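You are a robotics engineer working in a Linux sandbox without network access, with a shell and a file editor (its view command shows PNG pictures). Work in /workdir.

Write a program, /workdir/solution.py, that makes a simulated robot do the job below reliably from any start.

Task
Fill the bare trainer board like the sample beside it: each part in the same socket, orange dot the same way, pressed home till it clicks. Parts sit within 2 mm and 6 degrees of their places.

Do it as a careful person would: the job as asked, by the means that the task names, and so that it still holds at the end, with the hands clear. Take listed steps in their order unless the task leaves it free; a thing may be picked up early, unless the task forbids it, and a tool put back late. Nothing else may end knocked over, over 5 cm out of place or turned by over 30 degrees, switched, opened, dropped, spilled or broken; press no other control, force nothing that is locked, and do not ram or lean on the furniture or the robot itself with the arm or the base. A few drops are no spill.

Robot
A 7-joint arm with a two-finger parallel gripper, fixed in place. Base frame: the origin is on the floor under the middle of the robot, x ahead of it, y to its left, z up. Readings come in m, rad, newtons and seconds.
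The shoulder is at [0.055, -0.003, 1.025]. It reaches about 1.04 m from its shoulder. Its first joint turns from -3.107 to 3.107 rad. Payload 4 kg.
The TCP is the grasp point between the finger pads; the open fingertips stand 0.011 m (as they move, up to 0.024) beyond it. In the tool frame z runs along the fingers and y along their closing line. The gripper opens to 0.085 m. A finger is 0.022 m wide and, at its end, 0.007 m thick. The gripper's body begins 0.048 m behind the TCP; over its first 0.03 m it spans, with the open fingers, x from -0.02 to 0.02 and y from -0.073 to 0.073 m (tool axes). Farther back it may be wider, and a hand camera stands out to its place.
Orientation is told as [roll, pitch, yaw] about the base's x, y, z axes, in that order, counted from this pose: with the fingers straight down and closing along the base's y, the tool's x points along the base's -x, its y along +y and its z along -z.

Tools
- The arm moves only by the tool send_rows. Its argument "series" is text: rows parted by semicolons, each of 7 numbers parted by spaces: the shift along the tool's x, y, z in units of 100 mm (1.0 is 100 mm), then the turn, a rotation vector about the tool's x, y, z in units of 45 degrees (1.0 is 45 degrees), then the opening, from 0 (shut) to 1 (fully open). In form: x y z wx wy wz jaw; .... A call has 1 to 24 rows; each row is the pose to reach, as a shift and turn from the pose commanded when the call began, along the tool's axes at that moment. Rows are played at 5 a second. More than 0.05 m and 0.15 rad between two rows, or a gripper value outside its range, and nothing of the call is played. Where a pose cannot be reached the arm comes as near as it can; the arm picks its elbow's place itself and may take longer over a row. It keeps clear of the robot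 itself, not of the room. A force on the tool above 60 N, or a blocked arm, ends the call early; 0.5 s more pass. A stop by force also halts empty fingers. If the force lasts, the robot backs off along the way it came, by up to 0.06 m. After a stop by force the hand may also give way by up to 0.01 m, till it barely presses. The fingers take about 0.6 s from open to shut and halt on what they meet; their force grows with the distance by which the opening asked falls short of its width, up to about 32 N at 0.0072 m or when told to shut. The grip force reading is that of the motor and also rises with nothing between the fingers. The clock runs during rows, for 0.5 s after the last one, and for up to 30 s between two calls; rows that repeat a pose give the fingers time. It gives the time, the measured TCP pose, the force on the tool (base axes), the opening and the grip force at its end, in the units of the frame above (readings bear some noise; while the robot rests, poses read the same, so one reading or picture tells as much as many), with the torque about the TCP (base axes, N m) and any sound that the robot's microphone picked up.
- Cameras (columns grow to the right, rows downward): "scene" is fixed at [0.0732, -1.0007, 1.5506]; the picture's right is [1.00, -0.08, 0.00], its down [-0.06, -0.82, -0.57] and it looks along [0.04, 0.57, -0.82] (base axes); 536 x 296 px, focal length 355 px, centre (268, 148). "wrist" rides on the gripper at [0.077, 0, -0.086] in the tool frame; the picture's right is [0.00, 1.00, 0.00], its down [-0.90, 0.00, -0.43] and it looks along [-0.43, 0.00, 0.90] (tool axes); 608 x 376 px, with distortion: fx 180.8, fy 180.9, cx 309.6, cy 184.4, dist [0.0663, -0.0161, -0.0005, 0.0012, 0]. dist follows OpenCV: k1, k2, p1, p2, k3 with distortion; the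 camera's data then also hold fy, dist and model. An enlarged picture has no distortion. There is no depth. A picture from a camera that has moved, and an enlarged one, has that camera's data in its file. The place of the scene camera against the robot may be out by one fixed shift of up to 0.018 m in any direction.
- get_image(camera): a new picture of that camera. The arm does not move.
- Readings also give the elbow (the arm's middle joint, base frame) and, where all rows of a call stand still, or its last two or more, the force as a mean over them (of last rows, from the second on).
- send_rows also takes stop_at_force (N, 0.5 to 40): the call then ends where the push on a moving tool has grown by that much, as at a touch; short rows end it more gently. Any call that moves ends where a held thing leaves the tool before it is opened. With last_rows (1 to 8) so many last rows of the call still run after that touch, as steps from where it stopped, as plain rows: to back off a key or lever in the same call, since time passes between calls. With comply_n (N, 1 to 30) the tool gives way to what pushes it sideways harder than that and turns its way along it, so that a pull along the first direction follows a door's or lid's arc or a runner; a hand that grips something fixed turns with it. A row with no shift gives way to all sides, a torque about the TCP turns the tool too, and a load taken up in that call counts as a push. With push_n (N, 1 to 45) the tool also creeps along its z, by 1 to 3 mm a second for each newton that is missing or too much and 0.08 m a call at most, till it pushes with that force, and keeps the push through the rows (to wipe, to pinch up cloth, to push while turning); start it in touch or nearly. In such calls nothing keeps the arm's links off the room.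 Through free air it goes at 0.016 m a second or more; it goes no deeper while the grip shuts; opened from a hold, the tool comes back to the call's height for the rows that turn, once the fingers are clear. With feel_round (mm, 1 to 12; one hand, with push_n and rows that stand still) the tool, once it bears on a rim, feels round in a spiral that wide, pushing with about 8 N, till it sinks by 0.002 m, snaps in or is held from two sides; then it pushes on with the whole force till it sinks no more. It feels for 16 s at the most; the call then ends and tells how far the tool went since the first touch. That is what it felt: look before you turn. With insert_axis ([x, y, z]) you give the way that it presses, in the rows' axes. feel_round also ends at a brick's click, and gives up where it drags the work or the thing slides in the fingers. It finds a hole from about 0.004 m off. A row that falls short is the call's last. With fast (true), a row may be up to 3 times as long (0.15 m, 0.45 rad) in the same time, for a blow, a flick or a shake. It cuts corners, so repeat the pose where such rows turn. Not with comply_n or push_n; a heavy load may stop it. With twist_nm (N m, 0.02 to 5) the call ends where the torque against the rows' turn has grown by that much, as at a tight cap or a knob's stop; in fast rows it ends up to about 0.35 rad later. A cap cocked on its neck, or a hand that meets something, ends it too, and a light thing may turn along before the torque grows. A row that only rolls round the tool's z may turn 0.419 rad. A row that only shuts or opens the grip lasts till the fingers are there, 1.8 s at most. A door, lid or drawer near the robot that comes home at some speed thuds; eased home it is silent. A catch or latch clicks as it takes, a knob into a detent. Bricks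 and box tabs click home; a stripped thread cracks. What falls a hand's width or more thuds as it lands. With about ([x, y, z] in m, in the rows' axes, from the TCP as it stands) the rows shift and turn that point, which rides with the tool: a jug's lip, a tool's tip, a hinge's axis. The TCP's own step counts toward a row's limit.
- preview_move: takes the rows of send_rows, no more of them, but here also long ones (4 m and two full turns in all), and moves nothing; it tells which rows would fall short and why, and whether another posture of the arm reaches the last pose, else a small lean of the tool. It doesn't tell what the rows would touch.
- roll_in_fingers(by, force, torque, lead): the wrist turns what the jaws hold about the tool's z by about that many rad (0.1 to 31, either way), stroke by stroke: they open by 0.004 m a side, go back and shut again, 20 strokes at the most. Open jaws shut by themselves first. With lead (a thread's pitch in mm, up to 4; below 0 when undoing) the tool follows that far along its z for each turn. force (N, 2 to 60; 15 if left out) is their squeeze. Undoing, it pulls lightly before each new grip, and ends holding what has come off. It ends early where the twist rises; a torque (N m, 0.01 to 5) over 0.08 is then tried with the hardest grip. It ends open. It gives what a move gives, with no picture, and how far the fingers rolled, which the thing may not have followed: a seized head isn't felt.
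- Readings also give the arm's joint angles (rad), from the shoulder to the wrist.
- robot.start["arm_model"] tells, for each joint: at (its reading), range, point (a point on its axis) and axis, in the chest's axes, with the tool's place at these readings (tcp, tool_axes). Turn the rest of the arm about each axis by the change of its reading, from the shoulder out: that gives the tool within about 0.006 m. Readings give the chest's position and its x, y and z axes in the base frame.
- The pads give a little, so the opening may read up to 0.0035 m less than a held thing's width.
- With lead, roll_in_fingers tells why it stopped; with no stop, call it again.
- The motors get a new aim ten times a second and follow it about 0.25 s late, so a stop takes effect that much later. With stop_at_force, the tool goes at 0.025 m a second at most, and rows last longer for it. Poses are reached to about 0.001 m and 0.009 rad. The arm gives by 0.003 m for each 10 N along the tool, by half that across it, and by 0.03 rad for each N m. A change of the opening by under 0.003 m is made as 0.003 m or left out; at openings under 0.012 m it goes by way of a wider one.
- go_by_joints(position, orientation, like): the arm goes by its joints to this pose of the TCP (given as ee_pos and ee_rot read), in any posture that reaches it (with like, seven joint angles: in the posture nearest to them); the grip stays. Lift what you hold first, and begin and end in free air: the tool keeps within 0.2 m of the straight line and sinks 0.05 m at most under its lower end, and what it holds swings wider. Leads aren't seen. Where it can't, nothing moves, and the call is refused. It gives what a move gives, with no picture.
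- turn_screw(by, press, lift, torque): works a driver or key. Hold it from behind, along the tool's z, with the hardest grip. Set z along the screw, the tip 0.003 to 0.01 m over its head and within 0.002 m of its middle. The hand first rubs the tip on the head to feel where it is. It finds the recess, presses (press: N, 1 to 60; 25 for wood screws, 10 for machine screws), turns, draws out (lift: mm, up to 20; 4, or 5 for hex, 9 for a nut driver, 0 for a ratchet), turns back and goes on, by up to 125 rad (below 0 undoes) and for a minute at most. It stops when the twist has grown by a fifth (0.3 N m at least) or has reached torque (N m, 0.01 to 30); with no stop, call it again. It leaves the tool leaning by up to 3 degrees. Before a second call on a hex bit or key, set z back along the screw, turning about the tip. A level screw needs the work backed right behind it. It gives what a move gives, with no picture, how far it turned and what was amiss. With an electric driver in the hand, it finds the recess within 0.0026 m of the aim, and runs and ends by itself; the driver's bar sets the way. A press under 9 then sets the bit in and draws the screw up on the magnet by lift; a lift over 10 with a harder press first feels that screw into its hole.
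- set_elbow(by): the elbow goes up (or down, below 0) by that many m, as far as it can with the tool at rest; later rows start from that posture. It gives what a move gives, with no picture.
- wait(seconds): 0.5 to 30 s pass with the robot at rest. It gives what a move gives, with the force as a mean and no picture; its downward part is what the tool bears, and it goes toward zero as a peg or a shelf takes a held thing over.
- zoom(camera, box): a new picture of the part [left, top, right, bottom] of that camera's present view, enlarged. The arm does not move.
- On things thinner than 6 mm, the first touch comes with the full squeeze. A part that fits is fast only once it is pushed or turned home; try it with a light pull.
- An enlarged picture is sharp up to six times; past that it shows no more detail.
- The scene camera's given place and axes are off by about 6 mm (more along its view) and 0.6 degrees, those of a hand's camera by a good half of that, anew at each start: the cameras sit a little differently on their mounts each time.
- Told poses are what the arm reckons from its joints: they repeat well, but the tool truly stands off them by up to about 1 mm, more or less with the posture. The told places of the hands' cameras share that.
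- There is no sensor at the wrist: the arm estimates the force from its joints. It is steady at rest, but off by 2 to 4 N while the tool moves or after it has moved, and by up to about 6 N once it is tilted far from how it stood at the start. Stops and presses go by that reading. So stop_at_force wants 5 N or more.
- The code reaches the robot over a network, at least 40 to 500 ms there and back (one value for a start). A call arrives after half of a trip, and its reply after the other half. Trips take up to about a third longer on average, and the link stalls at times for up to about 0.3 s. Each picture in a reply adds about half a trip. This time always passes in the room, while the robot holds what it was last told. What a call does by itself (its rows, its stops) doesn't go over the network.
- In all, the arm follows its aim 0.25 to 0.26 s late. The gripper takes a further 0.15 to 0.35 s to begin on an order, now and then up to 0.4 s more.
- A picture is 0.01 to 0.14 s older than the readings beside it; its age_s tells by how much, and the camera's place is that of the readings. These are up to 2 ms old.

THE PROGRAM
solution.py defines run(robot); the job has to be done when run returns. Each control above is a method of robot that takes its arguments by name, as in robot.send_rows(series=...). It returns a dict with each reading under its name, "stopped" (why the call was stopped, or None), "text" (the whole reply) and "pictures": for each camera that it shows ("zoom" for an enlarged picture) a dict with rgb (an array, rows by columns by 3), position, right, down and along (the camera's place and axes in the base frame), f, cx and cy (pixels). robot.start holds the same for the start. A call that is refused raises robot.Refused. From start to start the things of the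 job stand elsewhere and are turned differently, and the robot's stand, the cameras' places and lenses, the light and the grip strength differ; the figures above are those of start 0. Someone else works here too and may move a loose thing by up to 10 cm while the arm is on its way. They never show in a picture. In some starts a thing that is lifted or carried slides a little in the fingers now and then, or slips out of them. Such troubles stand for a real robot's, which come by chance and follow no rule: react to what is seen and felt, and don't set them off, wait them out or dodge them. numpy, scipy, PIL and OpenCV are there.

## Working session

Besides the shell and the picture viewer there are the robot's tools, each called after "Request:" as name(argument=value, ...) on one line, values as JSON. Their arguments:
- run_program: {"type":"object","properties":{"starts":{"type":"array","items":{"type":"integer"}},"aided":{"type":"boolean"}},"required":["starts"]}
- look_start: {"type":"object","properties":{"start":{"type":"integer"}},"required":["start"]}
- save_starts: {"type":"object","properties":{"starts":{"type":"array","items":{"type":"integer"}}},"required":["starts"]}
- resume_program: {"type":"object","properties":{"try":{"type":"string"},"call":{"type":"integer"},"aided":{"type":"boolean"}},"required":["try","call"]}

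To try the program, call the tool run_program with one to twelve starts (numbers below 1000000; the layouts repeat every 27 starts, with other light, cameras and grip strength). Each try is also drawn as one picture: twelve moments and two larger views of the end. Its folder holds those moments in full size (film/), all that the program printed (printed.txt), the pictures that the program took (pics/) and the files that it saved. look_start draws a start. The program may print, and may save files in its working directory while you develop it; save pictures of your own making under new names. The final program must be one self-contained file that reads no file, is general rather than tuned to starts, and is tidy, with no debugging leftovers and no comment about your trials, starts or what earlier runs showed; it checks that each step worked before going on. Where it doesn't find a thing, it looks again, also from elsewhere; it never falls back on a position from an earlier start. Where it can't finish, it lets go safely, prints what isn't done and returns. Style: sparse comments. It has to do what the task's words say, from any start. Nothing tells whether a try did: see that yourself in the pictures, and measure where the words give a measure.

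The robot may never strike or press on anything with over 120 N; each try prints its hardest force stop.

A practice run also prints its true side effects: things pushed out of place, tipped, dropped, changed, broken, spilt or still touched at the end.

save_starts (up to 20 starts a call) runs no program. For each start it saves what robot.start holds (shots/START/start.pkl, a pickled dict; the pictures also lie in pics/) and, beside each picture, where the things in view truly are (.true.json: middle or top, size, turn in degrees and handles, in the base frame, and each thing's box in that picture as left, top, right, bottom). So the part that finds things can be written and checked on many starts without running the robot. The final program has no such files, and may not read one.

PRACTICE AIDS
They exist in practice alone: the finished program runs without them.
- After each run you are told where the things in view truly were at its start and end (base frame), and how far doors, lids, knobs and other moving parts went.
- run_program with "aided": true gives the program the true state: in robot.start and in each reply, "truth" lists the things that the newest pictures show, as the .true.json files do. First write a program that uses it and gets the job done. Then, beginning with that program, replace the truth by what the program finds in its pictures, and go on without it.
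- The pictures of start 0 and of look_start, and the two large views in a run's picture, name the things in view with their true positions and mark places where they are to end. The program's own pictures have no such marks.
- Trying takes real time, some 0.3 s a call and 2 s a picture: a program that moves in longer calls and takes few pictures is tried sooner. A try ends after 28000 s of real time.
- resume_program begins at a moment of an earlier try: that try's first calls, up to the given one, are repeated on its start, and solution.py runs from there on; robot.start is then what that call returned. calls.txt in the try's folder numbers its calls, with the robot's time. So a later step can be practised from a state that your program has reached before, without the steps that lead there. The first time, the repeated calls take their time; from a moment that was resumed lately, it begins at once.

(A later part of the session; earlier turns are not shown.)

```bash
cd /workdir/dev; cat b_vis.py
```

```text
def find_green_boards(view, centre, size, z):
    """Poses of board-sized green rectangles, the best fit first."""
    plan = Plan(view, level(at_height(centre, z)), size, 1.0 * MM)
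    r, g, b = np.moveaxis(plan.blur(plan.rgb, 1 * MM), -1, 0)
    green = ((g > 1.15 * r + 4) & (g > 1.1 * b)).astype(np.uint8)
    green = cv2.morphologyEx(green, cv2.MORPH_CLOSE, np.ones((7, 7)))
    found = []
    for contour in cv2.findContours(green, cv2.RETR_EXTERNAL, cv2.CHAIN_APPROX_SIMPLE)[0]:
        middle, (w, h), angle = cv2.minAreaRect(contour)
        misfit = np.abs(np.array([max(w, h), min(w, h)]) * plan.step / BOARD_SIZE - 1).max()
        if misfit < 0.35:
            found.append((misfit, level(plan.points(middle), (angle + 90 * (h > w)) * DEG)))
    return [pose for _, pose in sorted(found, key=lambda item: item[0])]


def hole_response(plan):
    pale = plan.rgb.min(-1)
    return (plan.blur(pale, 0.55 * MM) - plan.blur(pale, 1.1 * MM)) / (plan.blur(pale, 1.1 * MM) + 25)


def lock_on_holes(view, guess, sockets, reach, turns, scales):
    """The pose near guess at which the hole pattern fits best, and how well it fits."""
    step, margin = 0.3 * MM, int(reach / (0.3 * MM))
    plan = Plan(view, guess, BOARD_SIZE + 2 * reach + 0.03, step)
    response = np.clip(hole_response(plan), 0, 0.2) * plan.seen
    holes = socket_holes(sockets)
    best = (-1.0, None)
    for angle in turns:
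        for scale in scales:
            spots = np.round(plan.pixels(guess(scale * holes @ turn_z(angle).T))).astype(int)
            total = sum(response[y - margin:y + margin + 1, x - margin:x + margin + 1] for x, y in spots)
            y, x = np.unravel_index(total.argmax(), total.shape)
            if total[y, x] > best[0]:
                centre = plan.points(plan.half + [x - margin, y - margin])
                centre = view.camera.p + (centre - view.camera.p) / scale
                best = (total[y, x], Pose(centre, guess.R @ turn_z(angle)))
    return best[1], best[0] / len(holes)


def sight_holes(view, board, sockets, tolerance):
    """Holes found near their expected places: (board coordinates, bearings from the camera)."""
    holes = socket_holes(sockets)
    middle = (holes.max(0) + holes.min(0)) / 2
    plan = Plan(view, board @ level(middle), np.ptp(holes, axis=0)[:2] + 0.012, 0.125 * MM)
    spots = plan.points(plan.peaks(hole_response(plan), 0.06, 0.8 * MM))
    if not len(spots):
        return holes[:0], np.zeros((0, 2))
    distance, nearest = cKDTree(spots).query(board(holes))
    good = distance < tolerance
    local = view.camera.inverse()(spots[nearest[good]])
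    return holes[good], local[:, :2] / local[:, 2:]


def bearing_error(camera, points, bearings):
    """Sideways distance in m by which the points miss their sight lines."""
    local = camera.inverse()(points)
    return (local[:, :2] - bearings * local[:, 2:]).ravel()


def fit_board(view, board, sockets, slack):
    """Refine the board's pose on its holes; slack is the expected error on each axis."""
    start, step = board, np.zeros(6)
    for tolerance in (1.1 * MM, 0.6 * MM, 0.35 * MM):
        holes, bearings = sight_holes(view, board, sockets, tolerance)
        if len(holes) < 6:
            return None, holes, bearings
        step = least_squares(
            lambda s: np.r_[bearing_error(view.camera, start.nudged(s)(holes), bearings) / (0.08 * MM), s / slack],
            step, x_scale=1e-3, loss="soft_l1").x
        board = start.nudged(step)
    return board, holes, bearings


def solve_mount(sightings, board):
    """The camera's mount error and the board's pose from hole sightings at several yaws."""
    def errors(x):
        pose, out = board.nudged(np.r_[x[6:9], 0, 0, x[9]]), []
        for (told, holes, bearings), own in zip(sightings, x[10:].reshape(-1, 6)):
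            out.append(bearing_error(told.nudged(x[:6] + own), pose(holes), bearings) / (0.15 * MM))
            out.append(own / np.repeat([0.3 * MM, 0.001], 3))
        return np.concatenate(out + [x[:6] / np.repeat([4 * MM, 0.008], 3)])

    x = least_squares(errors, np.zeros(10 + 6 * len(sightings)), x_scale=1e-3).x
    return x[:6], board.nudged(np.r_[x[6:9], 0, 0, x[9]]), np.abs(x[10:].reshape(-1, 6)[:, :3]).max()


def is_orange(rgb):
    r, g, b = np.moveaxis(rgb, -1, 0)
    return (r > 60) & (g > 0.3 * r) & (g < 0.68 * r) & (b < 0.42 * r)


def find_dots(view, pose, size):
    """Dark-rimmed orange dots on the plane of a pose."""
    plan = Plan(view, pose, size, 0.25 * MM)
    red = plan.blur(plan.rgb[..., 0], 0.15 * MM)
    core = plan.blur(plan.rgb, 0.7 * MM)

    def around(radius, angle):
        move = np.float32([[1, 0, radius / plan.step * np.cos(angle)], [0, 1, radius / plan.step * np.sin(angle)]])
        return cv2.warpAffine(red, move, red.shape[::-1], flags=cv2.INTER_LINEAR)

    drops = np.array([around(1.5 * MM, a) - np.minimum(around(2.35 * MM, a), around(2.6 * MM, a))
                      for a in np.arange(12) * 30 * DEG])
    score = np.sort(drops, axis=0)[:6].mean(0) / (core[..., 0] + 10) * is_orange(core)
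    return plan.points(plan.peaks(plan.blur(score, 0.2 * MM), 0.05, 2.5 * MM))


def centre_dot(view, pose):
    """The exact middle of the dot that lies near a pose's origin, on that pose's plane."""
    angles = np.arange(48) * 7.5 * DEG
    spokes = np.stack([np.cos(angles), np.sin(angles), 0 * angles], -1)
    radii = np.arange(1.2, 3.1, 0.04) * MM
    design = np.c_[spokes[:, :2], np.ones(len(angles))]
    for _ in range(3):
        red = view.colours(pose(spokes[:, None] * radii[:, None]))[..., 0]
        if np.isnan(red).any():
            return None
        fall = -np.gradient(cv2.GaussianBlur(red, (0, 0), 2.0, sigmaY=0.7), axis=1)
        sharp = np.maximum(fall - 0.6 * fall.max(1, keepdims=True), 0) + 1e-9
        edge = sharp @ radii / sharp.sum(1)
        keep = np.ones(len(edge), bool)
        for _ in range(3):
            fit = np.linalg.lstsq(design[keep], edge[keep], rcond=None)[0]
            miss = np.abs(design @ fit - edge)
            keep = miss <= max(3 * np.median(miss), 0.05 * MM)
        pose = pose.nudged([fit[0], fit[1], 0, 0, 0, 0])
    return pose.p if np.median(miss) < 0.12 * MM and abs(fit[2] - DOT_RADIUS) < 0.45 * MM else None


def face_grid(kind, step):
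    x, y = (np.arange(-int(half / step), int(half / step) + 1) * step
            for half in ((kind.face / 2 - 0.7) * MM, (kind.length / 2 - 0.7) * MM))
    x, y = np.meshgrid(x, y)
    return np.stack([x, y, 0 * x], -1)


def colour_gap(a, b):
    ratio = np.log((np.asarray(a) + 12.0) / (np.asarray(b) + 12.0))
    return np.linalg.norm(ratio - ratio.mean(-1, keepdims=True), axis=-1) + 0.35 * np.abs(ratio.mean(-1))


def body_colour(view, kind, pose):
    """The colour along the long edges of a part's top, clear of its print."""
    rgb = view.colours(pose(face_grid(kind, 0.5 * MM)))[:, [0, 1, -2, -1]].reshape(-1, 3)
    return None if np.isnan(rgb).any() else np.median(rgb, axis=0)


class Face:
    """How the top of a part looks on the sample."""

    def __init__(self, view, kind, pose):
        self.kind = kind
        self.grid = face_grid(kind, 0.2 * MM)
        self.plain = np.linalg.norm(self.grid - dot_of(kind), axis=-1) > 3.2 * MM
        self.rgb = view.colours(pose(self.grid))
        self.print = self.detail(self.grey(self.rgb))
        self.colour = body_colour(view, kind, pose)
        self.colours = [self.colour] + [BLACK] * (kind.face < kind.width - 3)
        self.dot_colour = np.median(self.rgb[np.linalg.norm(self.grid - dot_of(kind), axis=-1) < 1.5 * MM], axis=0)

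    @staticmethod
    def grey(rgb):
        return np.log(np.nan_to_num(rgb).mean(-1) + 25)

    def detail(self, grey):
        fine = (cv2.GaussianBlur(grey, (0, 0), 1.2) - cv2.GaussianBlur(grey, (0, 0), 6))[self.plain]
        fine = fine - fine.mean()
        return fine / (np.linalg.norm(fine) + 1e-6)

    def likeness(self, view, pose):
        return float(self.print @ self.detail(self.grey(view.colours(pose(self.grid)))))

    def about_dot(self, dot, yaw):
        return level(dot, yaw) @ level(-dot_of(self.kind))

    def search(self, view, dot, yaws):
        """The best of these yaws for a level part with its dot there: (score, pose)."""
        plan = Plan(view, level(dot), 2.1 * self.kind.length * MM, 0.2 * MM)
        grey = self.grey(plan.rgb)
        offsets = ((self.grid - dot_of(self.kind))[..., :2] / plan.step).astype(np.float32)

        def likeness(yaw):
            uv = cv2.transform(offsets, np.c_[turn_z(yaw)[:2, :2], plan.half])
            return self.print @ self.detail(cv2.remap(grey, uv, None, cv2.INTER_LINEAR))

        yaw = max(yaws, key=likeness)
        yaw = max(yaw + np.arange(-2, 2.1, 0.25) * DEG, key=likeness)
        pose = self.about_dot(dot, yaw)
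        colour = body_colour(view, self.kind, pose)
        return (-1.0 if colour is None else likeness(yaw) - 0.5 * colour_gap(colour, self.colour)), pose


@dataclass(eq=False)
class Part:
    face: Face
    pose: Pose

    @property
    def kind(self):
        return self.face.kind

    @property
    def dot(self):
        return self.pose(dot_of(self.kind))

    @property
    def centre(self):
        return self.pose([0.0, 0.0, (PIN - self.kind.height * MM) / 2])


def recognise(view, dot, faces, bench):
    """The upright part that goes with a dot seen on the bench, or None."""
    best = (0.3, None)
    for face in faces:
        spot = view.onto(dot, bench + face.kind.height * MM)
        score, pose = face.search(view, spot, np.arange(0, 360, 3) * DEG)
        if score > best[0]:
            best = (score, Part(face, pose))
    return best[1]


def find_own_dot(view, part, reach):
    """The middle of a part's dot, within reach of where it is expected, or None."""
    plane = Pose(part.dot, part.pose.R)
    for start in [*find_dots(view, plane, 2 * reach + 8 * MM), plane.p]:
        dot = centre_dot(view, Pose(start, plane.R))
        if dot is not None and np.linalg.norm(dot - plane.p) < reach:
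            return dot
    return None


def find_clutter(view, centre, size, boards):
    """The plan of the bench round a point, and which of its pixels do not look like the bench."""
    plan = Plan(view, level(centre), size, 0.5 * MM)
    points = plan.points(np.moveaxis(np.indices(plan.seen.shape)[::-1], 0, -1))
    bare = plan.seen & ~np.any([covers(board, BOARD_SIZE + 0.03, points) for board in boards], axis=0)
    rgb = plan.blur(plan.rgb, 0.7 * MM)
    ratio = np.log((rgb + 12) / (np.median(rgb[bare if bare.any() else plan.seen], axis=0) + 12))
    odd = (np.linalg.norm(ratio - ratio.mean(-1, keepdims=True), axis=-1) > 0.35) | (ratio.mean(-1) < -1.0)
    odd &= cv2.erode(plan.seen.astype(np.uint8), np.ones((7, 7))) > 0
    return plan, cv2.morphologyEx(odd.astype(np.uint8), cv2.MORPH_OPEN, np.ones((3, 3)))


def erase(plan, mask, view, part, margin):
    """Take the part's own silhouette out of a mask."""
    corners = plan.pixels(view.onto(part.pose(outline(part.kind, margin)), plan.pose.p[2]))
    cv2.fillConvexPoly(mask, cv2.convexHull(np.round(corners).astype(np.int32)), 0)


def read_sample(view, guess):
    """The sample's pose and, for each socket, the part that it holds, posed on the board."""
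    options = [(i, kind, level(socket_centre(s) + UP * (kind.height * MM - PIN), flip))
               for i, s in enumerate(SOCKETS) for kind in KINDS for flip in (0, np.pi)
               if (kind.rows, kind.pins) == (s.rows, s.pins)]
    marks = np.array([place(dot_of(kind)) for _, kind, place in options])
    plane = guess.shifted(UP * marks[:, 2].mean())
    dots = [centre_dot(view, Pose(d, plane.R)) for d in find_dots(view, plane, BOARD_SIZE + 0.03)]
    dots = np.array([d for d in dots if d is not None])
    if len(dots) < len(SOCKETS):
        return None
    tree = cKDTree(dots)

    def misses(pose):
        return tree.query(view.onto(pose(marks), plane.p[2]))

    trials = [guess.nudged([x * MM, y * MM, 0, 0, 0, flip + a * DEG]) for flip in (0, np.pi)
              for a in (-3, 0, 3) for x in range(-8, 9, 2) for y in range(-8, 9, 2)]
    board = max(trials, key=lambda pose: np.exp(-(misses(pose)[0] / (2.5 * MM)) ** 2).sum())
    for tolerance in (4 * MM, 2 * MM, 1 * MM):
        distance, nearest = misses(board)
        good = distance < tolerance
        if good.sum() < len(SOCKETS) - 2:
            return None
        step = least_squares(
            lambda s: (view.onto(board.nudged(np.r_[s[:3], 0, 0, s[3]])(marks[good]), plane.p[2])
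                       - dots[nearest[good]]).ravel(), np.zeros(4), loss="soft_l1", f_scale=0.2 * MM).x
        board = board.nudged(np.r_[step[:3], 0, 0, step[3]])
    distance, nearest = misses(board)
    layout = {}
    for (i, kind, place), miss, j in zip(options, distance, nearest):
        pose = board @ place
        mark = pose(dot_of(kind))
        pose = pose.shifted(view.onto(dots[j], mark[2]) - mark)
        colour = body_colour(view, kind, pose)
        if miss < 1.2 * MM and colour is not None:
            gap = colour_gap(colour, kind.colour)
            if gap < layout.get(i, (1.0,))[0]:
                layout[i] = (gap, Part(Face(view, kind, pose), place))
    return (board, [layout[i][1] for i in range(len(SOCKETS))]) if len(layout) == len(SOCKETS) else None
```

```bash
cd /workdir/dev; cat b2_stray.py c_hand.py
```

```text
def body(kind):
    """The corners of a part without its pins."""
    levels = ((kind.face, 0.0), (kind.width, 4.0), (kind.width, kind.height - PIN / MM))
    return np.array([[a * w / 2, b * kind.length / 2, -z] for a in (-1, 1) for b in (-1, 1) for w, z in levels]) * MM


def block(pose, size, depth):
    return np.vstack([rectangle(pose, size), rectangle(pose, size) - UP * depth])


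def socket_block(board, socket):
    size = np.array([socket.rows + 1, socket.pins]) * PITCH
    return block(board @ level(socket_centre(socket)), size, SOCKET_TOP - BOARD_TOP)


class Evidence:
    """How far each pixel of a view speaks for a certain part, or for the known things behind it."""

    def __init__(self, view, centre, size, face, boards, others):
        self.view, self.plan = view, Plan(view, level(centre), size, 0.5 * MM)
        plan = self.plan
        rgb = plan.blur(cv2.morphologyEx(plan.rgb, cv2.MORPH_OPEN, np.ones((4, 4))), 0.3 * MM)
        tops = [board.shifted(UP * (BOARD_TOP - SOCKET_TOP)) for board in boards]
        solid = self.shade([block(top, BOARD_SIZE + 0.002, BOARD_TOP) for top in tops])
        green = self.shade([rectangle(top, BOARD_SIZE - 0.006) for top in tops])
        sockets = self.shade([socket_block(board, socket) for board in boards for socket in SOCKETS])
        parts = [self.shade([part.pose(body(part.kind))]) for part in others]
        taken = np.any([sockets, ~plan.seen, *parts], axis=0)
        areas = [(~solid, ~solid & ~taken), (green, green & ~taken), (solid & ~green, solid & ~green & ~taken)]
        behind = [(area, np.median(rgb[pure], axis=0)) for area, pure in areas if pure.sum() > 40]
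        behind += [(sockets, BLACK)] + [(area, c) for area, part in zip(parts, others) for c in part.face.colours]
        other = np.full(plan.seen.shape, 1.0)
        for area, colour in behind:
            area = cv2.dilate(area.astype(np.uint8), np.ones((7, 7))) > 0
            other[area] = np.minimum(other[area], colour_gap(rgb[area], colour))
        own = np.min([colour_gap(rgb, colour) for colour in face.colours], axis=0)
        self.body = (np.clip((other - np.minimum(own, 0.6)) / 0.25, -1, 1) * plan.seen).astype(np.float32)
        gap = colour_gap(plan.rgb, face.dot_colour)
        self.dot = np.clip((np.minimum(own, other).clip(0.2, 0.6) - gap) / 0.2, -0.3, 1) * plan.seen
        self.dot = plan.blur(self.dot.astype(np.float32), 0.5 * MM)

    def pixels(self, points):
        return (self.view.onto(points, self.plan.pose.p[2]) - self.plan.pose.p)[..., :2] / self.plan.step + self.plan.half

    def shade(self, solids):
        mask = np.zeros(self.plan.seen.shape, np.uint8)
        for points in solids:
            cv2.fillConvexPoly(mask, cv2.convexHull((self.pixels(points) * 8).astype(np.int32)), 1, shift=3)
        return mask > 0

    def at(self, image, points):
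        return cv2.remap(image, self.pixels(points).astype(np.float32), None, cv2.INTER_LINEAR)

    def for_body(self, points):
        return self.body[self.shade([points])].sum() * (self.plan.step / MM) ** 2

    def for_dot(self, part):
        sight = self.view.camera.p - part.dot
        facing = part.pose.R[:, 2] @ sight / np.linalg.norm(sight)
        return np.clip(3 * facing - 0.3, 0, 1) * self.at(self.dot, part.dot[None, None])[0, 0]


def likeliest_spot(evidence, centre, reach, heights):
    """The point at which the views agree best on a lump of the part's colour, and how well."""
    span = np.arange(-reach, reach, 2 * MM)
    grid = np.array([[[centre[0] + x, centre[1] + y, z] for x in span] for y in span for z in heights])
    votes = np.min([e.at(e.plan.blur(e.body, 3 * MM), grid) for e in evidence], axis=0)
    return grid.reshape(-1, 3)[votes.argmax()], votes.max()


def fit_stray(evidence, face, spot, bench):
    """The pose of a part that lies any way up near a spot, and how much of its silhouette is borne out."""
    kind, random = face.kind, np.random.default_rng(0)
    to_top = level([0.0, 0.0, (kind.height * MM - PIN) / 2])
    corners, hull = to_top(body(kind)), to_top(outline(kind))

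    def merit(pose, with_dot):
        total = np.mean([e.for_body(pose(corners)) for e in evidence])
        total -= 20 * max(0.0, bench - pose(corners)[:, 2].min()) / MM
        if with_dot:
            total += 40 * np.mean([e.for_dot(Part(face, pose @ to_top)) for e in evidence])
        return total

    def climb(pose, stride, steps, with_dot=False):
        best = merit(pose, with_dot)
        for scale in np.geomspace(stride, stride / 5, steps):
            step = random.normal(size=6) * (random.random(6) < 0.5) * scale
            trial = Pose(pose.p + step[:3], cv2.Rodrigues(step[3:] / 0.012)[0] @ pose.R)
            value = merit(trial, with_dot)
            if value >= best:
                best, pose = value, trial
        return best, pose

    starts = [Pose(spot, turn_z(yaw * DEG) @ turn([pitch * DEG, 0, 0]) @ turn([0, roll * DEG, 0]))
              for yaw in range(0, 180, 30) for pitch in (0, -40, 40, 90) for roll in (0, 90)]
    rough = sorted((climb(pose, 4 * MM, 60) for pose in starts), key=lambda fit: -fit[0])[:5]
    box = max((climb(pose, 2 * MM, 250) for _, pose in rough), key=lambda fit: fit[0])[1]
    twins = [Pose(box.p, box.R @ turn_z(flip) @ turn([0, roll * DEG, 0])) for flip in (0, np.pi) for roll in range(0, 360, 90)]
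    pose = max((climb(pose, 1.2 * MM, 250, True) for pose in twins), key=lambda fit: fit[0])[1]
    share = np.mean([e.body[e.shade([pose(corners)])].mean() for e in evidence])
    return Part(face, pose @ to_top), share
class Hand:
    """The arm, the gripper and the wrist camera."""

    def __init__(self, robot):
        self.robot = robot
        self.latched = 0
        self.take(robot.start)
        self.pose = self.measured
        self.jaw = min(1.0, self.gap / FULL_OPENING)
        self.lens = robot.start["pictures"]["wrist"]
        self.shoulder = np.array(robot.start["chest position"]) + [*robot.start["arm_model"]["point"][0][:2], 0.0]
        self.fix = np.zeros(6)

    def take(self, reply):
        self.measured = Pose(np.array(reply["ee_pos"]),
                             Rotation.from_euler("xyz", reply["ee_rot"]).as_matrix() @ DOWN)
        self.gap = reply["finger_gap"]
        self.force = np.array(reply["ft_force"])
        self.stopped = reply.get("stopped")
        self.listen(reply)

    def listen(self, reply):
        """Keep count of the parts that have clicked home and not popped out again."""
        heard = str(reply.get("heard"))
        self.latched += heard.count("snap") + heard.count("click") - heard.count("pop")
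        return reply

    def rows(self, poses, opening=None, pressing=False, **options):
        """Play rows through these poses; self.pose stays the origin of the next call."""
        if opening is not None:
            self.jaw = float(np.clip(opening / FULL_OPENING, 0, 1))
        lines = []
        for pose in poses:
            step = self.pose.inverse() @ pose
            numbers = [*step.p * 10, *Rotation.from_matrix(step.R).as_rotvec() / (45 * DEG), self.jaw]
            lines.append(" ".join("%.5f" % n for n in numbers))
        self.take(self.robot.send_rows(series="; ".join(lines), **options))
        miss = poses[-1].inverse() @ self.measured
        astray = np.linalg.norm(miss.p) > 0.012 or Rotation.from_matrix(miss.R).magnitude() > 0.05
        self.pose = self.measured if self.stopped or (astray and not pressing) else poses[-1]
        return self.stopped

    def roll(self, pose):
        """How far the wrist is from the middle of its range."""
        return wrap(pose.yaw - np.pi - heading(pose.p - self.shoulder))

    def within_roll(self, pose):
        roll = self.roll(pose)
        return Pose(pose.p, turn_z(np.clip(roll, -ROLL_LIMIT, ROLL_LIMIT) - roll) @ pose.R)

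    def reaches(self, pose):
        return np.linalg.norm(pose.p - WRIST_TO_TCP * pose.R[:, 2] - self.shoulder) <= ARM_SPAN

    def can(self, pose):
        return self.reaches(pose) and abs(self.roll(pose)) <= ROLL_LIMIT

    def leaned(self, pose):
        """The pose, leaned outward as far as the arm's span asks."""
        out = at_height(pose.p - self.shoulder, 0.0)
        across = np.cross(out, UP) / np.linalg.norm(out)
        for _ in range(120):
            if self.reaches(pose):
                break
            pose = Pose(pose.p, turn(across * 0.5 * DEG) @ pose.R)
        return pose

    def path(self, goal, stride):
        start = self.pose
        swing = wrap(heading(goal.p - self.shoulder) - heading(start.p - self.shoulder))
        spin = self.roll(goal) - self.roll(start) + swing
        lean = Rotation.from_matrix(goal.R @ (turn_z(spin) @ start.R).T).as_rotvec()
        n = int(max(np.linalg.norm(goal.p - start.p) / stride, (abs(spin) + np.linalg.norm(lean)) / 0.12)) + 1
        return [Pose(start.p + (goal.p - start.p) * t, turn(lean * t) @ turn_z(spin * t) @ start.R)
                for t in np.arange(1, n + 1) / n]

    def move(self, goal, opening=None, stride=0.035, **options):
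        """Go straight to the goal; tells why the arm stopped short, if it did."""
        poses = self.path(goal, stride) + [goal]
        for first in range(0, len(poses), 24):
            stopped = self.rows(poses[first:first + 24], opening, **options)
            if stopped:
                return stopped
        return None

    def go(self, goal, opening=None, stride=0.035, **options):
        """Move through free air."""
        stopped = self.move(goal, opening, stride, **options)
        if stopped:
            raise Trouble(f"the arm was stopped: {stopped}")

    def grip(self, opening):
        self.rows([self.pose] * 4, opening)

    def look(self, points=None, grain=0.0):
        """A view of the points, in as many enlarged pictures as a pixel of that size asks."""
        if points is None:
            pictures = [self.listen(self.robot.get_image(camera="wrist"))["pictures"]["wrist"]]
        else:
            pictures = [self.listen(self.robot.zoom(camera="wrist", box=box))["pictures"]["zoom"]
                        for box in self.tiles(points, grain)]
        view = View(pictures, self.fix)
        self.pose = view.tool
        return view

    def tiles(self, points, grain):
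        local = (self.pose @ CAMERA_MOUNT).nudged(self.fix).inverse()(points)
        full = np.array(self.lens["rgb"].shape[1::-1], float)
        uv = np.clip(to_pixels(self.lens, local), 0, full)
        low, span = uv.min(0), np.ptp(uv, axis=0) + 1
        zoom = np.clip(np.linalg.norm(local.mean(0)) / self.lens["f"] / grain, 1.2, 6.0)
        count = np.ceil(span / (0.88 * full / zoom) - 0.1).clip(1).astype(int)
        size = full * np.clip((span / count / (0.86 * full)).max(), 1 / 6, 0.85)
        for cell in np.ndindex(*count):
            middle = np.clip(low + (np.array(cell) + 0.5) * span / count, size / 2, full - size / 2)
            yield [int(round(v)) for v in (*(middle - size / 2), *(middle + size / 2))]

    def viewpoint(self, target, yaw, height):
        """The tool's pose from which the camera, this high, sees all round the target."""
        R = upright(yaw)
        pose = Pose(target + (UP + 0.18 * R[:, 0]) * height - R @ CAMERA_MOUNT.p, R)
        return self.leaned(self.within_roll(pose))
```

```bash
cd /workdir/dev; cat d_job.py
```

```text
Grasp = namedtuple("Grasp", "cost quarter held width opening socket")

CLICK_TRAVEL = 0.8 * MM
CARRY = 0.040
CLEAR = 0.046
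# Rounds of the search for parts: (radius, turn of the camera, shift of the grid).
SEARCHES = [(0.2, 0.0, 0.5), (0.36, 35 * DEG, 0.0), (0.55, -40 * DEG, 0.5)]
TILE = np.array([0.22, 0.28])


class Job:
    def __init__(self, robot):
        self.robot = robot
        self.hand = Hand(robot)
        self.bench = USUAL_BENCH
        self.board = self.sample = None
        self.layout = []
        self.empty = list(range(len(SOCKETS)))
        self.parts = []
        self.places = []
        self.leads = []
        self.held = None
        self.tries = Counter()

    # Looking

    def facing(self, point):
        return heading(point - self.hand.shoulder) + np.pi

    def rise(self):
        lack = self.bench + CLEAR + TIP - self.hand.pose.p[2]
        if lack > 2 * MM:
            self.hand.go(self.hand.pose.shifted(UP * lack))

    def look_at(self, area, size, height, grain, yaw):
        self.rise()
        self.hand.go(self.hand.viewpoint(area.p, yaw, height))
        return self.hand.look(rectangle(area, size), grain) if grain else self.hand.look()

    def green_boards(self):
        """Guesses at the boards' poses, from one look after another."""
        scene = View([self.robot.start["pictures"]["scene"]])
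        z = self.bench + BOARD_TOP
        middle = scene.onto(scene.camera.p + scene.camera.R[:, 2], z)
        spots = [pose.p for pose in find_green_boards(scene, middle, 1.4, z)][:2]
        ahead = heading((spots + [middle])[0] - self.hand.shoulder)
        spots += [at_height(self.hand.shoulder, z) + turn_z(ahead + a * DEG) @ [0.56, 0, 0] for a in (0, -30, 30)]
        if self.board is not None:
            spots.insert(0, at_height(self.board.p, z))
        for spot in spots:
            view = self.look_at(level(spot), None, 0.33, None, self.facing(spot))
            for pose in find_green_boards(view, spot, 0.8, z)[:3]:
                yield pose.shifted(UP * (SOCKET_TOP - BOARD_TOP))

    def outline_in(self, view, guess):
        found = find_green_boards(view, guess.p, 0.3, self.bench + BOARD_TOP)
        return found[0].shifted(UP * (SOCKET_TOP - BOARD_TOP)) if found else guess

    def square_to(self, board):
        """The tool's yaw that is square to the board and nearest to the middle of the wrist's range."""
        return min(board.yaw + np.array([90, -90]) * DEG, key=lambda yaw: abs(wrap(yaw - self.facing(board.p))))

    # Setting up

    def calibrate(self, guess):
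        """Find the bare board's pose and the camera's mount; tells whether this is the bare board."""
        sightings, yaw = [], self.square_to(guess)
        for turned in (-90, 0, 90):
            view = self.look_at(guess, BOARD_SIZE + 0.012, 0.17, 0.3 * MM, yaw + turned * DEG)
            if sightings:
                locks = [lock_on_holes(view, guess, SOCKETS, 0.016, np.arange(-1, 1.1, 0.5) * DEG,
                                       np.arange(0.97, 1.031, 0.01))]
            else:
                locks = [lock_on_holes(view, self.outline_in(view, guess) @ level([0, 0, 0], flip), SOCKETS, 0.009,
                                       np.arange(-2.5, 2.6, 0.5) * DEG, np.arange(0.92, 1.081, 0.01))
                         for flip in (0, np.pi)]
            pose, score = max(locks, key=lambda lock: lock[1])
            pose, holes, bearings = fit_board(view, pose, SOCKETS, np.repeat([0.005, 0.02], 3))
            if score < 0.1 or len(holes) < 100:
                return False
            guess = guess if sightings else level(pose.p, pose.yaw)
            sightings.append((view.told, holes, bearings))
        fix, board, wobble = solve_mount(sightings, guess)
        if wobble > 1.2 * MM:
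            return False
        self.hand.fix, self.board = fix, board
        self.touch_board(sightings[0][0])
        return True

    def touch_board(self, camera):
        """Turning about the vertical leaves the height open, so feel the top of the longest socket."""
        hand = self.hand
        top = self.board(socket_centre(max(SOCKETS, key=lambda socket: socket.pins)))
        touch = Pose(top + UP * TIP, upright(self.square_to(self.board) + np.pi / 2))
        hand.go(touch.shifted(UP * 0.04), 0.0)
        hand.go(touch.shifted(UP * 0.02))
        if not hand.move(touch.shifted(-UP * 0.02), stride=0.0018, stop_at_force=6):
            raise Trouble("the board was not felt where it was seen")
        error = UP * (hand.look().tool.p[2] - touch.p[2])
        self.board = self.board.shifted(error)
        self.bench = self.board.p[2] - SOCKET_TOP
        hand.fix[:3] += camera.R.T @ error

    def study_sample(self):
        for guess in self.green_boards():
            if np.linalg.norm(guess.p - self.board.p) < 0.06:
                continue
            for turned in (0, 40, -40):
                view = self.look_at(guess.shifted(UP * 0.005), BOARD_SIZE + 0.012, 0.18, 0.2 * MM,
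                                    self.square_to(guess) + turned * DEG)
                found = read_sample(view, self.outline_in(view, guess))
                if found:
                    self.sample, self.layout = found
                    return
        raise Trouble("the sample could not be read")

    def set_up(self):
        if not any(self.calibrate(guess) for guess in self.green_boards()):
            raise Trouble("the bare board was not found")
        self.study_sample()

    # Finding parts

    def wanted(self):
        return Counter(self.layout[i].kind for i in self.empty)

    def missing(self):
        return self.wanted() - Counter(part.kind for part in self.parts)

    def seat(self, socket):
        return Part(self.layout[socket].face, self.board @ self.layout[socket].pose)

    def scan(self, view, centre, size):
        """Note the upright parts that a view shows, and things of their size that might be parts."""
        boards = [self.board, self.sample]
        faces = {self.layout[i].kind: self.layout[i].face for i in self.empty}.values()
        seated = np.array([board(part.dot) for board in boards for part in self.layout])
        found = []
        for dot in find_dots(view, level(at_height(centre, self.bench + 0.0125)), size):
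            if any(covers(board, BOARD_SIZE, dot) for board in boards):
                continue
            if np.linalg.norm(view.onto(seated, dot[2]) - dot, axis=1).min() < 4 * MM:
                continue
            part = recognise(view, dot, faces, self.bench)
            if part is not None:
                found.append(part)
                self.parts = [p for p in self.parts if np.linalg.norm(p.pose.p - part.pose.p) > 0.012] + [part]
                self.places.append(part.pose.p)
        return found

    def survey(self):
        """Search the bench tile by tile, first on the side away from the sample."""
        away = self.board.p - self.sample.p
        start = at_height(self.board.p + 0.16 * away / np.linalg.norm(away), self.bench + 0.01)
        for radius, turned, shift in SEARCHES:
            grid = level(start, self.square_to(self.board) + turned)
            spots = [grid([*(np.array(cell) - 3 + shift) * TILE, 0.0]) for cell in np.ndindex(7, 7)]
            spots = [spot for spot in spots if np.linalg.norm(spot - start) < radius
                     and 0.35 < np.linalg.norm((spot - self.hand.shoulder)[:2]) < 0.88]
            while spots and self.missing():
                spot = spots.pop(int(np.argmin([np.linalg.norm(s - self.hand.pose.p) for s in spots])))
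                self.scan(self.look_at(Pose(spot, grid.R), TILE + 0.02, 0.27, 0.42 * MM, grid.yaw), spot, 0.42)
            if self.parts:
                return

    def locate(self, part):
        """Look again where a part lay, then all round that place: (the part, what lies round it)."""
        self.parts.remove(part)
        spot = part.pose.p
        for size, height, grain, turned in ((0.09, 0.16, 0.3 * MM, 0.0), (0.25, 0.26, 0.42 * MM, 40 * DEG)):
            yaw = self.facing(spot) + turned
            view = self.look_at(level(spot, yaw), size, height, grain, yaw)
            found = [p for p in self.scan(view, spot, 1.5 * size) if p.kind == part.kind]
            if found:
                part = min(found, key=lambda p: np.linalg.norm(p.pose.p - spot))
                plan, mask = find_clutter(view, at_height(part.pose.p, self.bench), 0.12, [self.board, self.sample])
                erase(plan, mask, view, part, 2.5 * MM)
                return part, plan.points(np.argwhere(mask)[:, ::-1])
        raise Trouble(f"the {part.kind.name} is no longer where it was")

    # Taking parts

    def obstacles(self, own=None):
        things = [(self.board, BOARD_SIZE), (self.sample, BOARD_SIZE + 0.01)]
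        things += [(p.pose, np.array([p.kind.width, p.kind.length]) * MM) for p in self.parts if p is not own]
        return np.vstack([rectangle(pose, size, 3 * MM) for pose, size in things])

    def tool_for(self, part, quarter, width, offset, lean):
        """The tool's pose at which the fingers hold a part, their lowest corner just above its pins."""
        flat = upright(part.pose.yaw + quarter * np.pi / 2)
        R = flat @ turn([0.0, lean, 0.0])
        corner = FINGER_WIDTH / 2 * np.sin(lean)
        tip = part.pose.p + (offset + corner) * flat[:, 0] + UP * (corner + PIN + 1 * MM - part.kind.height * MM)
        return Pose(tip - fingertip(width) * R[:, 2], R)

    def choose_grasp(self, part, obstacles):
        """The best way to take a part: clear of its neighbours, within reach and fit for its socket."""
        hand, kind = self.hand, part.kind
        socket = next(i for i in self.empty if self.layout[i].kind == kind)
        options = []
        for quarter in range(4):
            width = (kind.width if quarter % 2 else kind.length) * MM
            lean = next((a for a in np.arange(0, 50, 2) * DEG
                         if hand.reaches(self.tool_for(part, quarter, width, 0.0, a).shifted(UP * CLEAR))), None)
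            if lean is None:
                continue
            along, across = ((obstacles - part.pose.p) @ upright(part.pose.yaw + quarter * np.pi / 2))[:, :2].T
            for offset in np.array([0, -4, 4, -8, 8]) * MM:
                tool = self.tool_for(part, quarter, width, offset, lean)
                if abs(hand.roll(tool)) > ROLL_LIMIT:
                    continue
                held = tool.inverse() @ part.pose
                direct = lean <= 30 * DEG and hand.can((self.seat(socket).pose @ held.inverse()).shifted(UP * 0.03))
                for play in (5 * MM, 2.5 * MM):
                    room = np.maximum(np.abs(along - offset) - FINGER_WIDTH / 2 - 0.008 * np.tan(lean),
                                      np.abs(across) - width / 2 - play - FINGER_THICKNESS).min()
                    cost = (2.5 * (quarter % 2 == 0) + abs(offset) / (3 * MM) + 2 * (play < 4 * MM) + lean / (8 * DEG)
                            + 5 * (not direct) + 3 * max(0.0, 2.5 - room / MM) + 2 * self.tries[kind, quarter])
                    options.append(Grasp(cost, quarter, held, width, width + 2 * play, socket if direct else None))
        return min(options, key=lambda grasp: grasp.cost, default=Grasp(np.inf, *[None] * 5))

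    def pick(self, part, grasp):
        hand, kind = self.hand, part.kind
        hand.go((part.pose @ grasp.held.inverse()).shifted(UP * CLEAR), grasp.opening)
        hand.go(hand.pose.shifted(UP * (0.022 - CLEAR)))
        view = hand.look(part.pose(outline(kind, 0.008)), 0.1 * MM)
        dot = find_own_dot(view, part, 5 * MM)
        if dot is not None:
            part.pose = part.face.search(view, dot, part.pose.yaw + np.arange(-6, 7, 2) * DEG)[1]
        if part.face.likeness(view, part.pose) < 0.2:
            raise Trouble(f"the {kind.name} has moved")
        tool = part.pose @ grasp.held.inverse()
        hand.go(tool.shifted(UP * 0.014))
        hand.go(tool, stride=0.003, stop_at_force=10)
        hand.grip(0.0)
        if not -4 * MM < hand.gap - grasp.width < 1.5 * MM:
            hand.grip(grasp.opening)
            raise Trouble(f"the fingers did not close on the {kind.name}")
        self.parts.remove(part)
        self.held = Part(part.face, grasp.held)
        self.follow(part.pose.p[2])
        hand.go(hand.pose.shifted(UP * CARRY))

    def in_hand(self):
        return Part(self.held.face, self.hand.pose @ self.held.pose)

    def follow(self, top=None):
        """See where the part's dot sits in the fingers now; top is the part's height, if that is known."""
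        view = self.hand.look(self.in_hand().pose(outline(self.held.kind, 0.006)), 0.1 * MM)
        if top is not None:
            self.shift_held(UP * (top - self.in_hand().pose.p[2]))
        dot = find_own_dot(view, self.in_hand(), 8 * MM)
        if dot is not None:
            self.shift_held(dot - self.in_hand().dot)
        return dot

    def shift_held(self, step):
        self.held.pose = self.held.pose.shifted(self.hand.pose.R.T @ step)

    # Placing parts

    def free_spot(self):
        """A bare place between the board and where parts have lain."""
        corners = rectangle(self.board, BOARD_SIZE)
        ground = Delaunay(np.vstack([corners, self.places])[:, :2])
        centre = at_height(np.mean(self.places, axis=0), self.bench)
        yaw = self.facing(centre)
        view = self.look_at(level(centre, yaw), 0.24, 0.27, 0.9 * MM, yaw)
        plan, mask = find_clutter(view, centre, 0.24, [self.board, self.sample])
        taken = np.vstack([plan.points(np.argwhere(mask | ~plan.seen)[::7, ::-1]), self.obstacles()])
        spots = rectangle(level(centre), 0.2, 0.005)
        room = np.minimum(cKDTree(taken[:, :2]).query(spots[:, :2])[0], 0.05)
        far = np.maximum(np.linalg.norm((spots - self.hand.shoulder)[:, :2], axis=1) - 0.6, 0.0)
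        merit = room - 0.5 * far - 0.02 * np.linalg.norm(spots - centre, axis=1)
        return spots[np.argmax(merit - (ground.find_simplex(spots[:, :2]) < 0))]

    def set_down(self):
        hand, held = self.hand, self.held
        spot = self.free_spot() + UP * held.kind.height * MM
        poses = [level(spot, yaw) for yaw in np.arange(0, 360, 10) * DEG]
        poses = [p for p in poses if hand.can((p @ held.pose.inverse()).shifted(UP * CARRY))] or poses
        pose = min(poses, key=lambda p: max(abs(hand.roll(p @ held.pose.inverse())),
                                            abs(hand.roll(Pose(spot, upright(p.yaw + np.pi / 2))))))
        tool = pose @ held.pose.inverse()
        hand.go(tool.shifted(UP * CARRY))
        hand.go(tool.shifted(UP * 0.012))
        hand.move(tool.shifted(-UP * 0.002), stride=0.002, stop_at_force=6)
        self.let_go()
        self.parts.append(Part(held.face, pose))

    def let_go(self):
        self.held = None
        self.hand.grip(self.hand.gap + 0.007)

    def track_board(self, view, guess, socket, reach, turns):
        """Update the board's pose on the holes in view; tells whether this socket is seen bare."""
        sockets = [SOCKETS[i] for i in self.empty]
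        board = lock_on_holes(view, guess, sockets, reach, turns, [1.0])[0]
        board = fit_board(view, board, sockets, np.array([2e-3, 2e-3, 1e-6, 1e-6, 1e-6, 2e-3]))[0]
        if board is None or len(sight_holes(view, board, [SOCKETS[socket]], 0.5 * MM)[0]) < 1.5 * SOCKETS[socket].pins:
            return False
        self.board = board
        return True

    def find_board_again(self, socket):
        yaw = self.square_to(self.board)
        guess = self.outline_in(self.look_at(self.board, None, 0.3, None, yaw), self.board)
        guess = level(guess.p, min(guess.yaw + np.array([0, np.pi]), key=lambda a: abs(wrap(a - self.board.yaw))))
        view = self.look_at(guess, BOARD_SIZE + 0.012, 0.17, 0.3 * MM, self.square_to(guess))
        return self.track_board(view, guess, socket, 0.008, np.arange(-3, 3.1, 0.5) * DEG)

    def goal(self, socket):
        return self.seat(socket).pose @ self.held.pose.inverse()

    def approach(self, socket):
        """Bring the held part over its socket, stopping short of it to see that it is bare."""
        hand, over = self.hand, UP * (CARRY + PIN - SOCKET_TOP)
        ahead = at_height(self.goal(socket).R[:, 0], 0.0)
        ahead /= np.linalg.norm(ahead)
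        short = ahead * np.ptp(self.seat(socket).pose(outline(self.held.kind)) @ ahead)
        hand.go(self.goal(socket).shifted(over - short), stride=0.02)
        view = hand.look(rectangle(self.board @ level(socket_centre(SOCKETS[socket])), 0.07), 0.25 * MM)
        if not (self.track_board(view, self.board, socket, 0.003, [0.0]) or self.find_board_again(socket)):
            raise Trouble(f"the socket of the {self.held.kind.name} is not clear")
        hand.go(self.goal(socket).shifted(over), stride=0.02)

    def enter(self, socket):
        """Lower the pins into the socket. An early touch tells that the part has slid down in the fingers."""
        hand = self.hand
        for _ in range(4):
            hand.go(self.goal(socket).shifted(UP * 0.008))
            self.follow()
            goal = self.goal(socket)
            hand.go(goal.shifted(UP * 0.005))
            hand.move(goal.shifted(-UP * 0.0015), stride=0.002)
            if hand.gap < 0.006:
                break
            early = hand.measured.p[2] - goal.p[2] - CLICK_TRAVEL
            if early < 0.9 * MM:
                return
            sight = self.in_hand().dot - (hand.pose @ CAMERA_MOUNT).p
            self.shift_held(sight * early / -sight[2])
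        raise Trouble(f"the {self.held.kind.name} does not enter its socket")

    def press(self, limit):
        """Push straight down till there is a click, the force is at its limit or the fingers slide."""
        hand = self.hand
        latched, start = hand.latched, Pose(at_height(hand.pose.p, hand.measured.p[2]), hand.pose.R)
        for depth in np.arange(9, 31, 3) * MM:
            deeper = start.shifted(-UP * depth)
            hand.rows(hand.path(deeper, 0.002) + [deeper] * 2, pressing=True)
            if hand.latched > latched or hand.stopped or hand.force[2] > limit or start.p[2] - hand.measured.p[2] > 0.003:
                break
        # A little of the push stays on, so that the hand never draws the part out again.
        hand.move(Pose(at_height(start.p, hand.measured.p[2] - 0.003), start.R), stride=0.004, pressing=True)

    def insert(self, socket):
        hand, latched = self.hand, self.hand.latched
        self.approach(socket)
        self.enter(socket)
        if hand.latched <= latched:
            self.press(28.0)
        kind = self.held.kind
        self.let_go()
        hand.go(hand.pose.shifted(UP * 0.035))
        if not self.is_seated(socket):
            self.parts.append(self.seat(socket))
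            raise Trouble(f"the {kind.name} is not in its socket")
        self.empty.remove(socket)
        if hand.latched <= latched:
            self.press_top(socket)

    def press_top(self, socket):
        """Press a part home with the shut fingertips."""
        hand = self.hand
        goal = Pose(self.seat(socket).pose.p + UP * TIP, upright(self.square_to(self.board)))
        hand.go(goal.shifted(UP * 0.025), 0.0)
        hand.grip(0.0)
        hand.go(goal.shifted(UP * 0.006))
        hand.move(goal.shifted(-UP * 0.002), stride=0.002)
        self.press(38.0)
        hand.go(goal.shifted(UP * 0.03))

    def is_seated(self, socket):
        seat = self.seat(socket)
        view = self.hand.look(seat.pose(outline(seat.kind, 0.006)), 0.1 * MM)
        return find_own_dot(view, seat, 2 * MM) is not None

    # The whole job

    def fit_next(self):
        self.parts = [part for part in self.parts if part.kind in self.wanted()]
        if not self.parts:
            self.survey()
        if not self.parts:
            raise Trouble("no more parts were found")
        part = min(self.parts, key=lambda p: self.choose_grasp(p, self.obstacles(p)).cost)
        part, clutter = self.locate(part)
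        grasp = self.choose_grasp(part, np.vstack([self.obstacles(part), clutter]))
        if grasp.held is None:
            raise Trouble(f"the {part.kind.name} is out of reach")
        self.tries[part.kind, grasp.quarter] += 1
        self.pick(part, grasp)
        self.tries[part.kind, grasp.quarter] -= 1
        if grasp.socket is None:
            self.set_down()
        else:
            self.insert(grasp.socket)

    def recover(self):
        if self.held is not None and self.hand.gap < 0.006:
            self.parts.append(self.in_hand())
            self.held = None
        if self.held is not None:
            self.set_down()

    def work(self):
        self.set_up()
        for _ in range(16):
            try:
                self.recover()
                if not self.empty:
                    break
                self.fit_next()
            except Trouble as trouble:
                print("Trying again:", trouble)
        self.rise()
        self.hand.go(self.hand.pose.shifted(UP * 0.08))


def run(robot):
    job = Job(robot)
    job.work()
    print("left", job.empty)
```

```bash
cd /workdir/dev; cat z_dbg.py; echo ------; cat L.py; echo ------; cat t9.py; echo ------; cat x4.py; echo -----; cat trace.txt; ls ../runs | tail -30; nproc; free -g
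```

```text
import pickle, time, os, sys, traceback
np.set_printoptions(precision=1, suppress=True, linewidth=200)
_LOG = open('log.txt', 'w'); _S = {'t': 0.0, 'n': 0, 'd': 0, 'truth': None}
def log(*a): print('%6.1f' % _S['t'], '  ' * _S['d'], *a, file=_LOG, flush=True)
def _fmt(x):
    if isinstance(x, Pose): return 'P(%s y%.1f t%.1f)' % (x.p * 1e3, wrap(x.yaw) / DEG, x.tilt / DEG)
    if isinstance(x, Part): return '%s@%s' % (x.kind.name[:5], _fmt(x.pose))
    if isinstance(x, Grasp): return 'G(c%.1f q%s open%s s%s held%s)' % (x.cost, x.quarter, x.opening and round(x.opening * 1e3, 1), x.socket, x.held and _fmt(x.held))
    if isinstance(x, View): return 'V%d' % getattr(x, 'n', -1)
    if isinstance(x, np.ndarray): return str(x * 1e3) if x.size < 7 else 'arr%s' % (x.shape,)
    if isinstance(x, (list, tuple)): return '[' + ', '.join(_fmt(y) for y in x) + ']'
    if isinstance(x, (float, np.floating)): return '%.4g' % x
    return str(x)[:60]
def _wrap(cls, name):
    f = getattr(cls, name)
    def g(self, *a, **k):
        log('>', name, *[_fmt(x) for x in a], 'call', _S['n']); _S['d'] += 1
        try: r = f(self, *a, **k)
        except Exception as e:
            _S['d'] -= 1; log('!', name, repr(e)); raise
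        _S['d'] -= 1
        if r is not None: log('<', name, _fmt(r))
        return r
    setattr(cls, name, g)
for _n in dir(Job):
    if _n in _TRACE: _wrap(Job, _n)
class _Robot:
    def __init__(self, r): self.r = r; self.start = r.start; self.Refused = r.Refused
    def __getattr__(self, name):
        def g(**k):
            rep = getattr(self.r, name)(**k); _S['n'] += 1; _S['t'] = rep.get('time', _S['t'])
            if rep.get('truth'): _S['truth'] = rep['truth']
            if rep.get('heard') or rep.get('stopped'): log('**', name, _S['n'], rep.get('heard'), rep.get('stopped'), rep.get('ft_force'), rep.get('finger_gap'))
            if 'ft_force' in rep and np.linalg.norm(rep['ft_force']) > 4.5: log('F', rep['ft_force'], np.array(rep['ee_pos']) * 1e3, rep['finger_gap'], rep['grasp_force'])
            if name == 'send_rows' and 'short' in rep['text']: log('SHORT', rep['text'][:300].replace('\n', '|'))
            return rep
        return g
_look = Hand.look; _views = [0]
def _look2(self, *a, **k):
    _S['truth'] = None
    v = _look(self, *a, **k); _views[0] += 1; v.n = _views[0]
    pickle.dump((v.pictures, self.fix.copy(), _S['truth']), open('v%03d.pkl' % v.n, 'wb'))
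    near = ''
    if _S['truth']:
        t = min(_S['truth'], key=lambda t: np.linalg.norm(np.array(t['centre']) - v.tool([0, 0, 0.02])))
        if np.linalg.norm(np.array(t['centre']) - v.tool([0, 0, 0.02])) < 0.02: near = '%s in tool %s yaw %.0f tilt %s' % (t['name'][:10], v.tool.inverse()(t['centre']) * 1e3, wrap(t['yaw'] * DEG + np.pi - v.tool.yaw) / DEG, t['tilt'])
    log('V%d' % v.n, len(v.pictures), 'tool', _fmt(v.tool), near)
    return v
Hand.look = _look2
_run = run
def run(robot):
    t0 = time.time(); _init = Job.__init__
    def init(self, r): _init(self, r); _S['job'] = self
    Job.__init__ = init
    try: _run(_Robot(robot))
    except Exception: traceback.print_exc(limit=-3, file=sys.stdout); log(traceback.format_exc())
    j = _S['job']; pickle.dump(dict(bench=j.bench, fix=j.hand.fix, board=j.board and (j.board.p, j.board.R), sample=j.sample and (j.sample.p, j.sample.R)), open('job.pkl', 'wb'))
    log('END real %.0f s, cpu %.0f, calls %d clicks %d' % (time.time() - t0, time.process_time(), _S['n'], j.hand.latched))
------
from core import *
import pickle
np.set_printoptions(precision=2,suppress=True,linewidth=170)
def V(run,n):
    p,fix,truth=pickle.load(open(f'/workdir/runs/{run}/v{n:03d}.pkl','rb')); v=View(p,fix); v.truth=truth; return v
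def J(run):
    d=pickle.load(open(f'/workdir/runs/{run}/job.pkl','rb'))
    for k in ('board','sample'): d[k]=d[k] and Pose(*d[k])
    return d
def sheet(ims,cols,out='/tmp/m.png',scale=1):
    h=max(i.shape[0] for i in ims); w=max(i.shape[1] for i in ims); rows=-(-len(ims)//cols)
    S=np.zeros((rows*h,cols*w,3),np.uint8)
    for k,i in enumerate(ims): S[k//cols*h:k//cols*h+i.shape[0],k%cols*w:k%cols*w+i.shape[1]]=np.clip(i,0,255)
    cv2.imwrite(out,cv2.resize(S[...,::-1],None,fx=scale,fy=scale,interpolation=cv2.INTER_AREA))
import re
def layout(run):
    txt=open(f'/workdir/runs/{run}/log.txt').read(); j=J(run)
    n=int(re.findall(r'V(\d+)',txt[txt.index('> study_sample'):txt.index('> survey')])[-1]); v=V(run,n)
    return read_sample(v,j['sample'])[1]
def kind_of(name):
    for k in KINDS:
        if k.name.split()[0] in name and 'dead' not in name and 'wire' not in name: return k
def draw(e,part):
    im=np.ascontiguousarray(np.clip(e.plan.rgb,0,255).astype(np.uint8)); ev=np.repeat(((e.body+1)*127)[...,None],3,-1).astype(np.uint8); ev[...,0]=np.maximum(ev[...,0],(e.dot.clip(0,1)*255).astype(np.uint8))
    P=e.pixels(part.pose(body(part.kind)))
    for I in (im,ev):
        cv2.polylines(I,[cv2.convexHull(P.astype(np.int32))],True,(0,255,255),1); cv2.polylines(I,[P[[0,3,9,6]].astype(np.int32)],True,(255,0,255),1)
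        cv2.circle(I,tuple(int(x) for x in e.pixels(part.dot)),2,(0,0,255),-1)
    return im[::-1],ev[::-1]
------
from L import *
import time,ast
ims=[]
for r in ['013_start2','013_start9','013_start13']:
    L=layout(r); j=J(r); faces={p.kind:p.face for p in L}
    for m in re.finditer(r"DROP .*?(\{.*\}) (\d+)",open(f'../runs/{r}/log.txt').read()):
        t=ast.literal_eval(m.group(1)); n=int(m.group(2))
        if t['tilt']<=3 and t['centre'][2]<0.769: continue
        vs=[V(r,n+k) for k in range(4)]; c=np.array(t['centre']); face=faces[kind_of(t['name'])]
        others=[Part(faces[kind_of(o['name'])],level([*o['centre'][:2],o['foot_top_z'][1]],o['yaw']*DEG+np.pi)) for o in V(r,n-1).truth if kind_of(o['name']) and o['centre']!=t['centre'] and o['tilt']<3]
        t0=time.time()
        ev=[Evidence(v,c+[.004,-.003,0],0.08,face,[j['board'],j['sample']],others) for v in vs]
        spot,vote=likeliest_spot(ev,c,0.025,j['bench']+np.arange(5,42,3)*MM)
        part,share=fit_stray(ev,face,spot,j['bench'])
        print(t['name'][:8],t['tilt'],t['yaw'],'| err',(part.centre-c)*1e3,'tilt %.0f yaw %.0f'%(np.arccos(part.pose.R[2,2])/DEG,wrap(part.pose.yaw+np.pi)/DEG),'vote %.2f share %.2f  %.1fs'%(vote,share,time.time()-t0))
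        d=[draw(e,part) for e in ev]; ims+=[x[0] for x in d]+[x[1] for x in d]
sheet(ims,8)
------


_rng = np.random.default_rng(int(abs(sum(__import__('builtins').hash(str(i)) for i in range(1))) % 1000))
def _work(self):
    hand = self.hand
    self.set_up()
    rng = np.random.default_rng(int(self.board.p[0] * 1e6) % 1000)
    for _ in range(3): self.fit_next()
    out = []
    while self.parts:
        try:
            part = min(self.parts, key=lambda p: self.choose_grasp(p, self.obstacles(p)).cost)
            part, clutter = self.locate(part)
            grasp = self.choose_grasp(part, np.vstack([self.obstacles(part), clutter]))
            self.pick(part, grasp)
            socket = next(i for i in self.empty if self.layout[i].kind == part.kind)
            poses = hand.path(self.goal(socket).shifted(UP * (CARRY + PIN - SOCKET_TOP)), 0.02)
            n = int(len(poses) * rng.uniform(0.35, 0.97))
            if n > 12: hand.rows(poses[:n - 12][:24]); hand.rows(poses[:n - 11][23:][:24] or [hand.pose])
            poses = poses[max(0, n - 11):n + 3]
            lines = []
            for k, pose in enumerate(poses):
                step = hand.pose.inverse() @ pose
                lines.append(" ".join("%.5f" % x for x in [*step.p * 10, *Rotation.from_matrix(step.R).as_rotvec() / (45 * DEG), 0 if k < len(poses) - 5 else (grasp.width + 0.006) / FULL_OPENING]))
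            hand.take(self.robot.send_rows(series="; ".join(lines))); hand.pose = poses[-1]; hand.jaw = 0.3; self.held = None
            self.robot.wait(seconds=0.5); self.rise()
            hand.go(hand.pose.shifted(UP * 0.04)); hand.look(rectangle(level(at_height(hand.pose.p, 0.77)), 0.2), 1.0 * MM)
            ts = [t for t in _S['truth'] if t['name'].split()[0] in part.kind.name or t['name'].split()[1] in part.kind.name.split()[:1]]
            t = min(ts, key=lambda t: np.linalg.norm(np.array(t['centre']) - hand.pose.p))
            c = np.array(t['centre']); first = _views[0] + 1
            if t['tilt'] > 3 or c[2] > 0.769:
                for a in (-135, -45, 45, 135):
                    R = upright(self.facing(c) + a * DEG)
                    hand.go(hand.leaned(Pose(c + UP * 0.15 + R[:, 0] * 0.095 - R @ CAMERA_MOUNT.p, R)))
                    hand.look(rectangle(level(c), 0.055), 0.3 * MM)
            log('DROP', part.kind.name, self.board.inverse()(c) * 1e3, t, first)
            print(part.kind.name[:6], (self.board.inverse()(c) * 1e3).round(), t['tilt'], end='; ')
        except Trouble as e: log('trouble', e)
Job.work = _work
-----
calibrate study_sample scan survey locate pick free_spot set_down track_board find_board_again enter press insert press_top is_seated
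004_start7
004_start8
004_start9
005_start0
006_start0
007_start0
007_start12
007_start13
007_start3
007_start5
007_start7
008_start0
009_start0
010_start0
011_start0
011_start5
012_start1
012_start2
012_start3
012_start4
012_start6
012_start7
012_start8
012_start9
013_start10
013_start11
013_start12
013_start13
013_start2
013_start9
2
               total        used        free      shared  buff/cache   available
Mem:               3           0           3           0           0           3
Swap:              0           0           0
```

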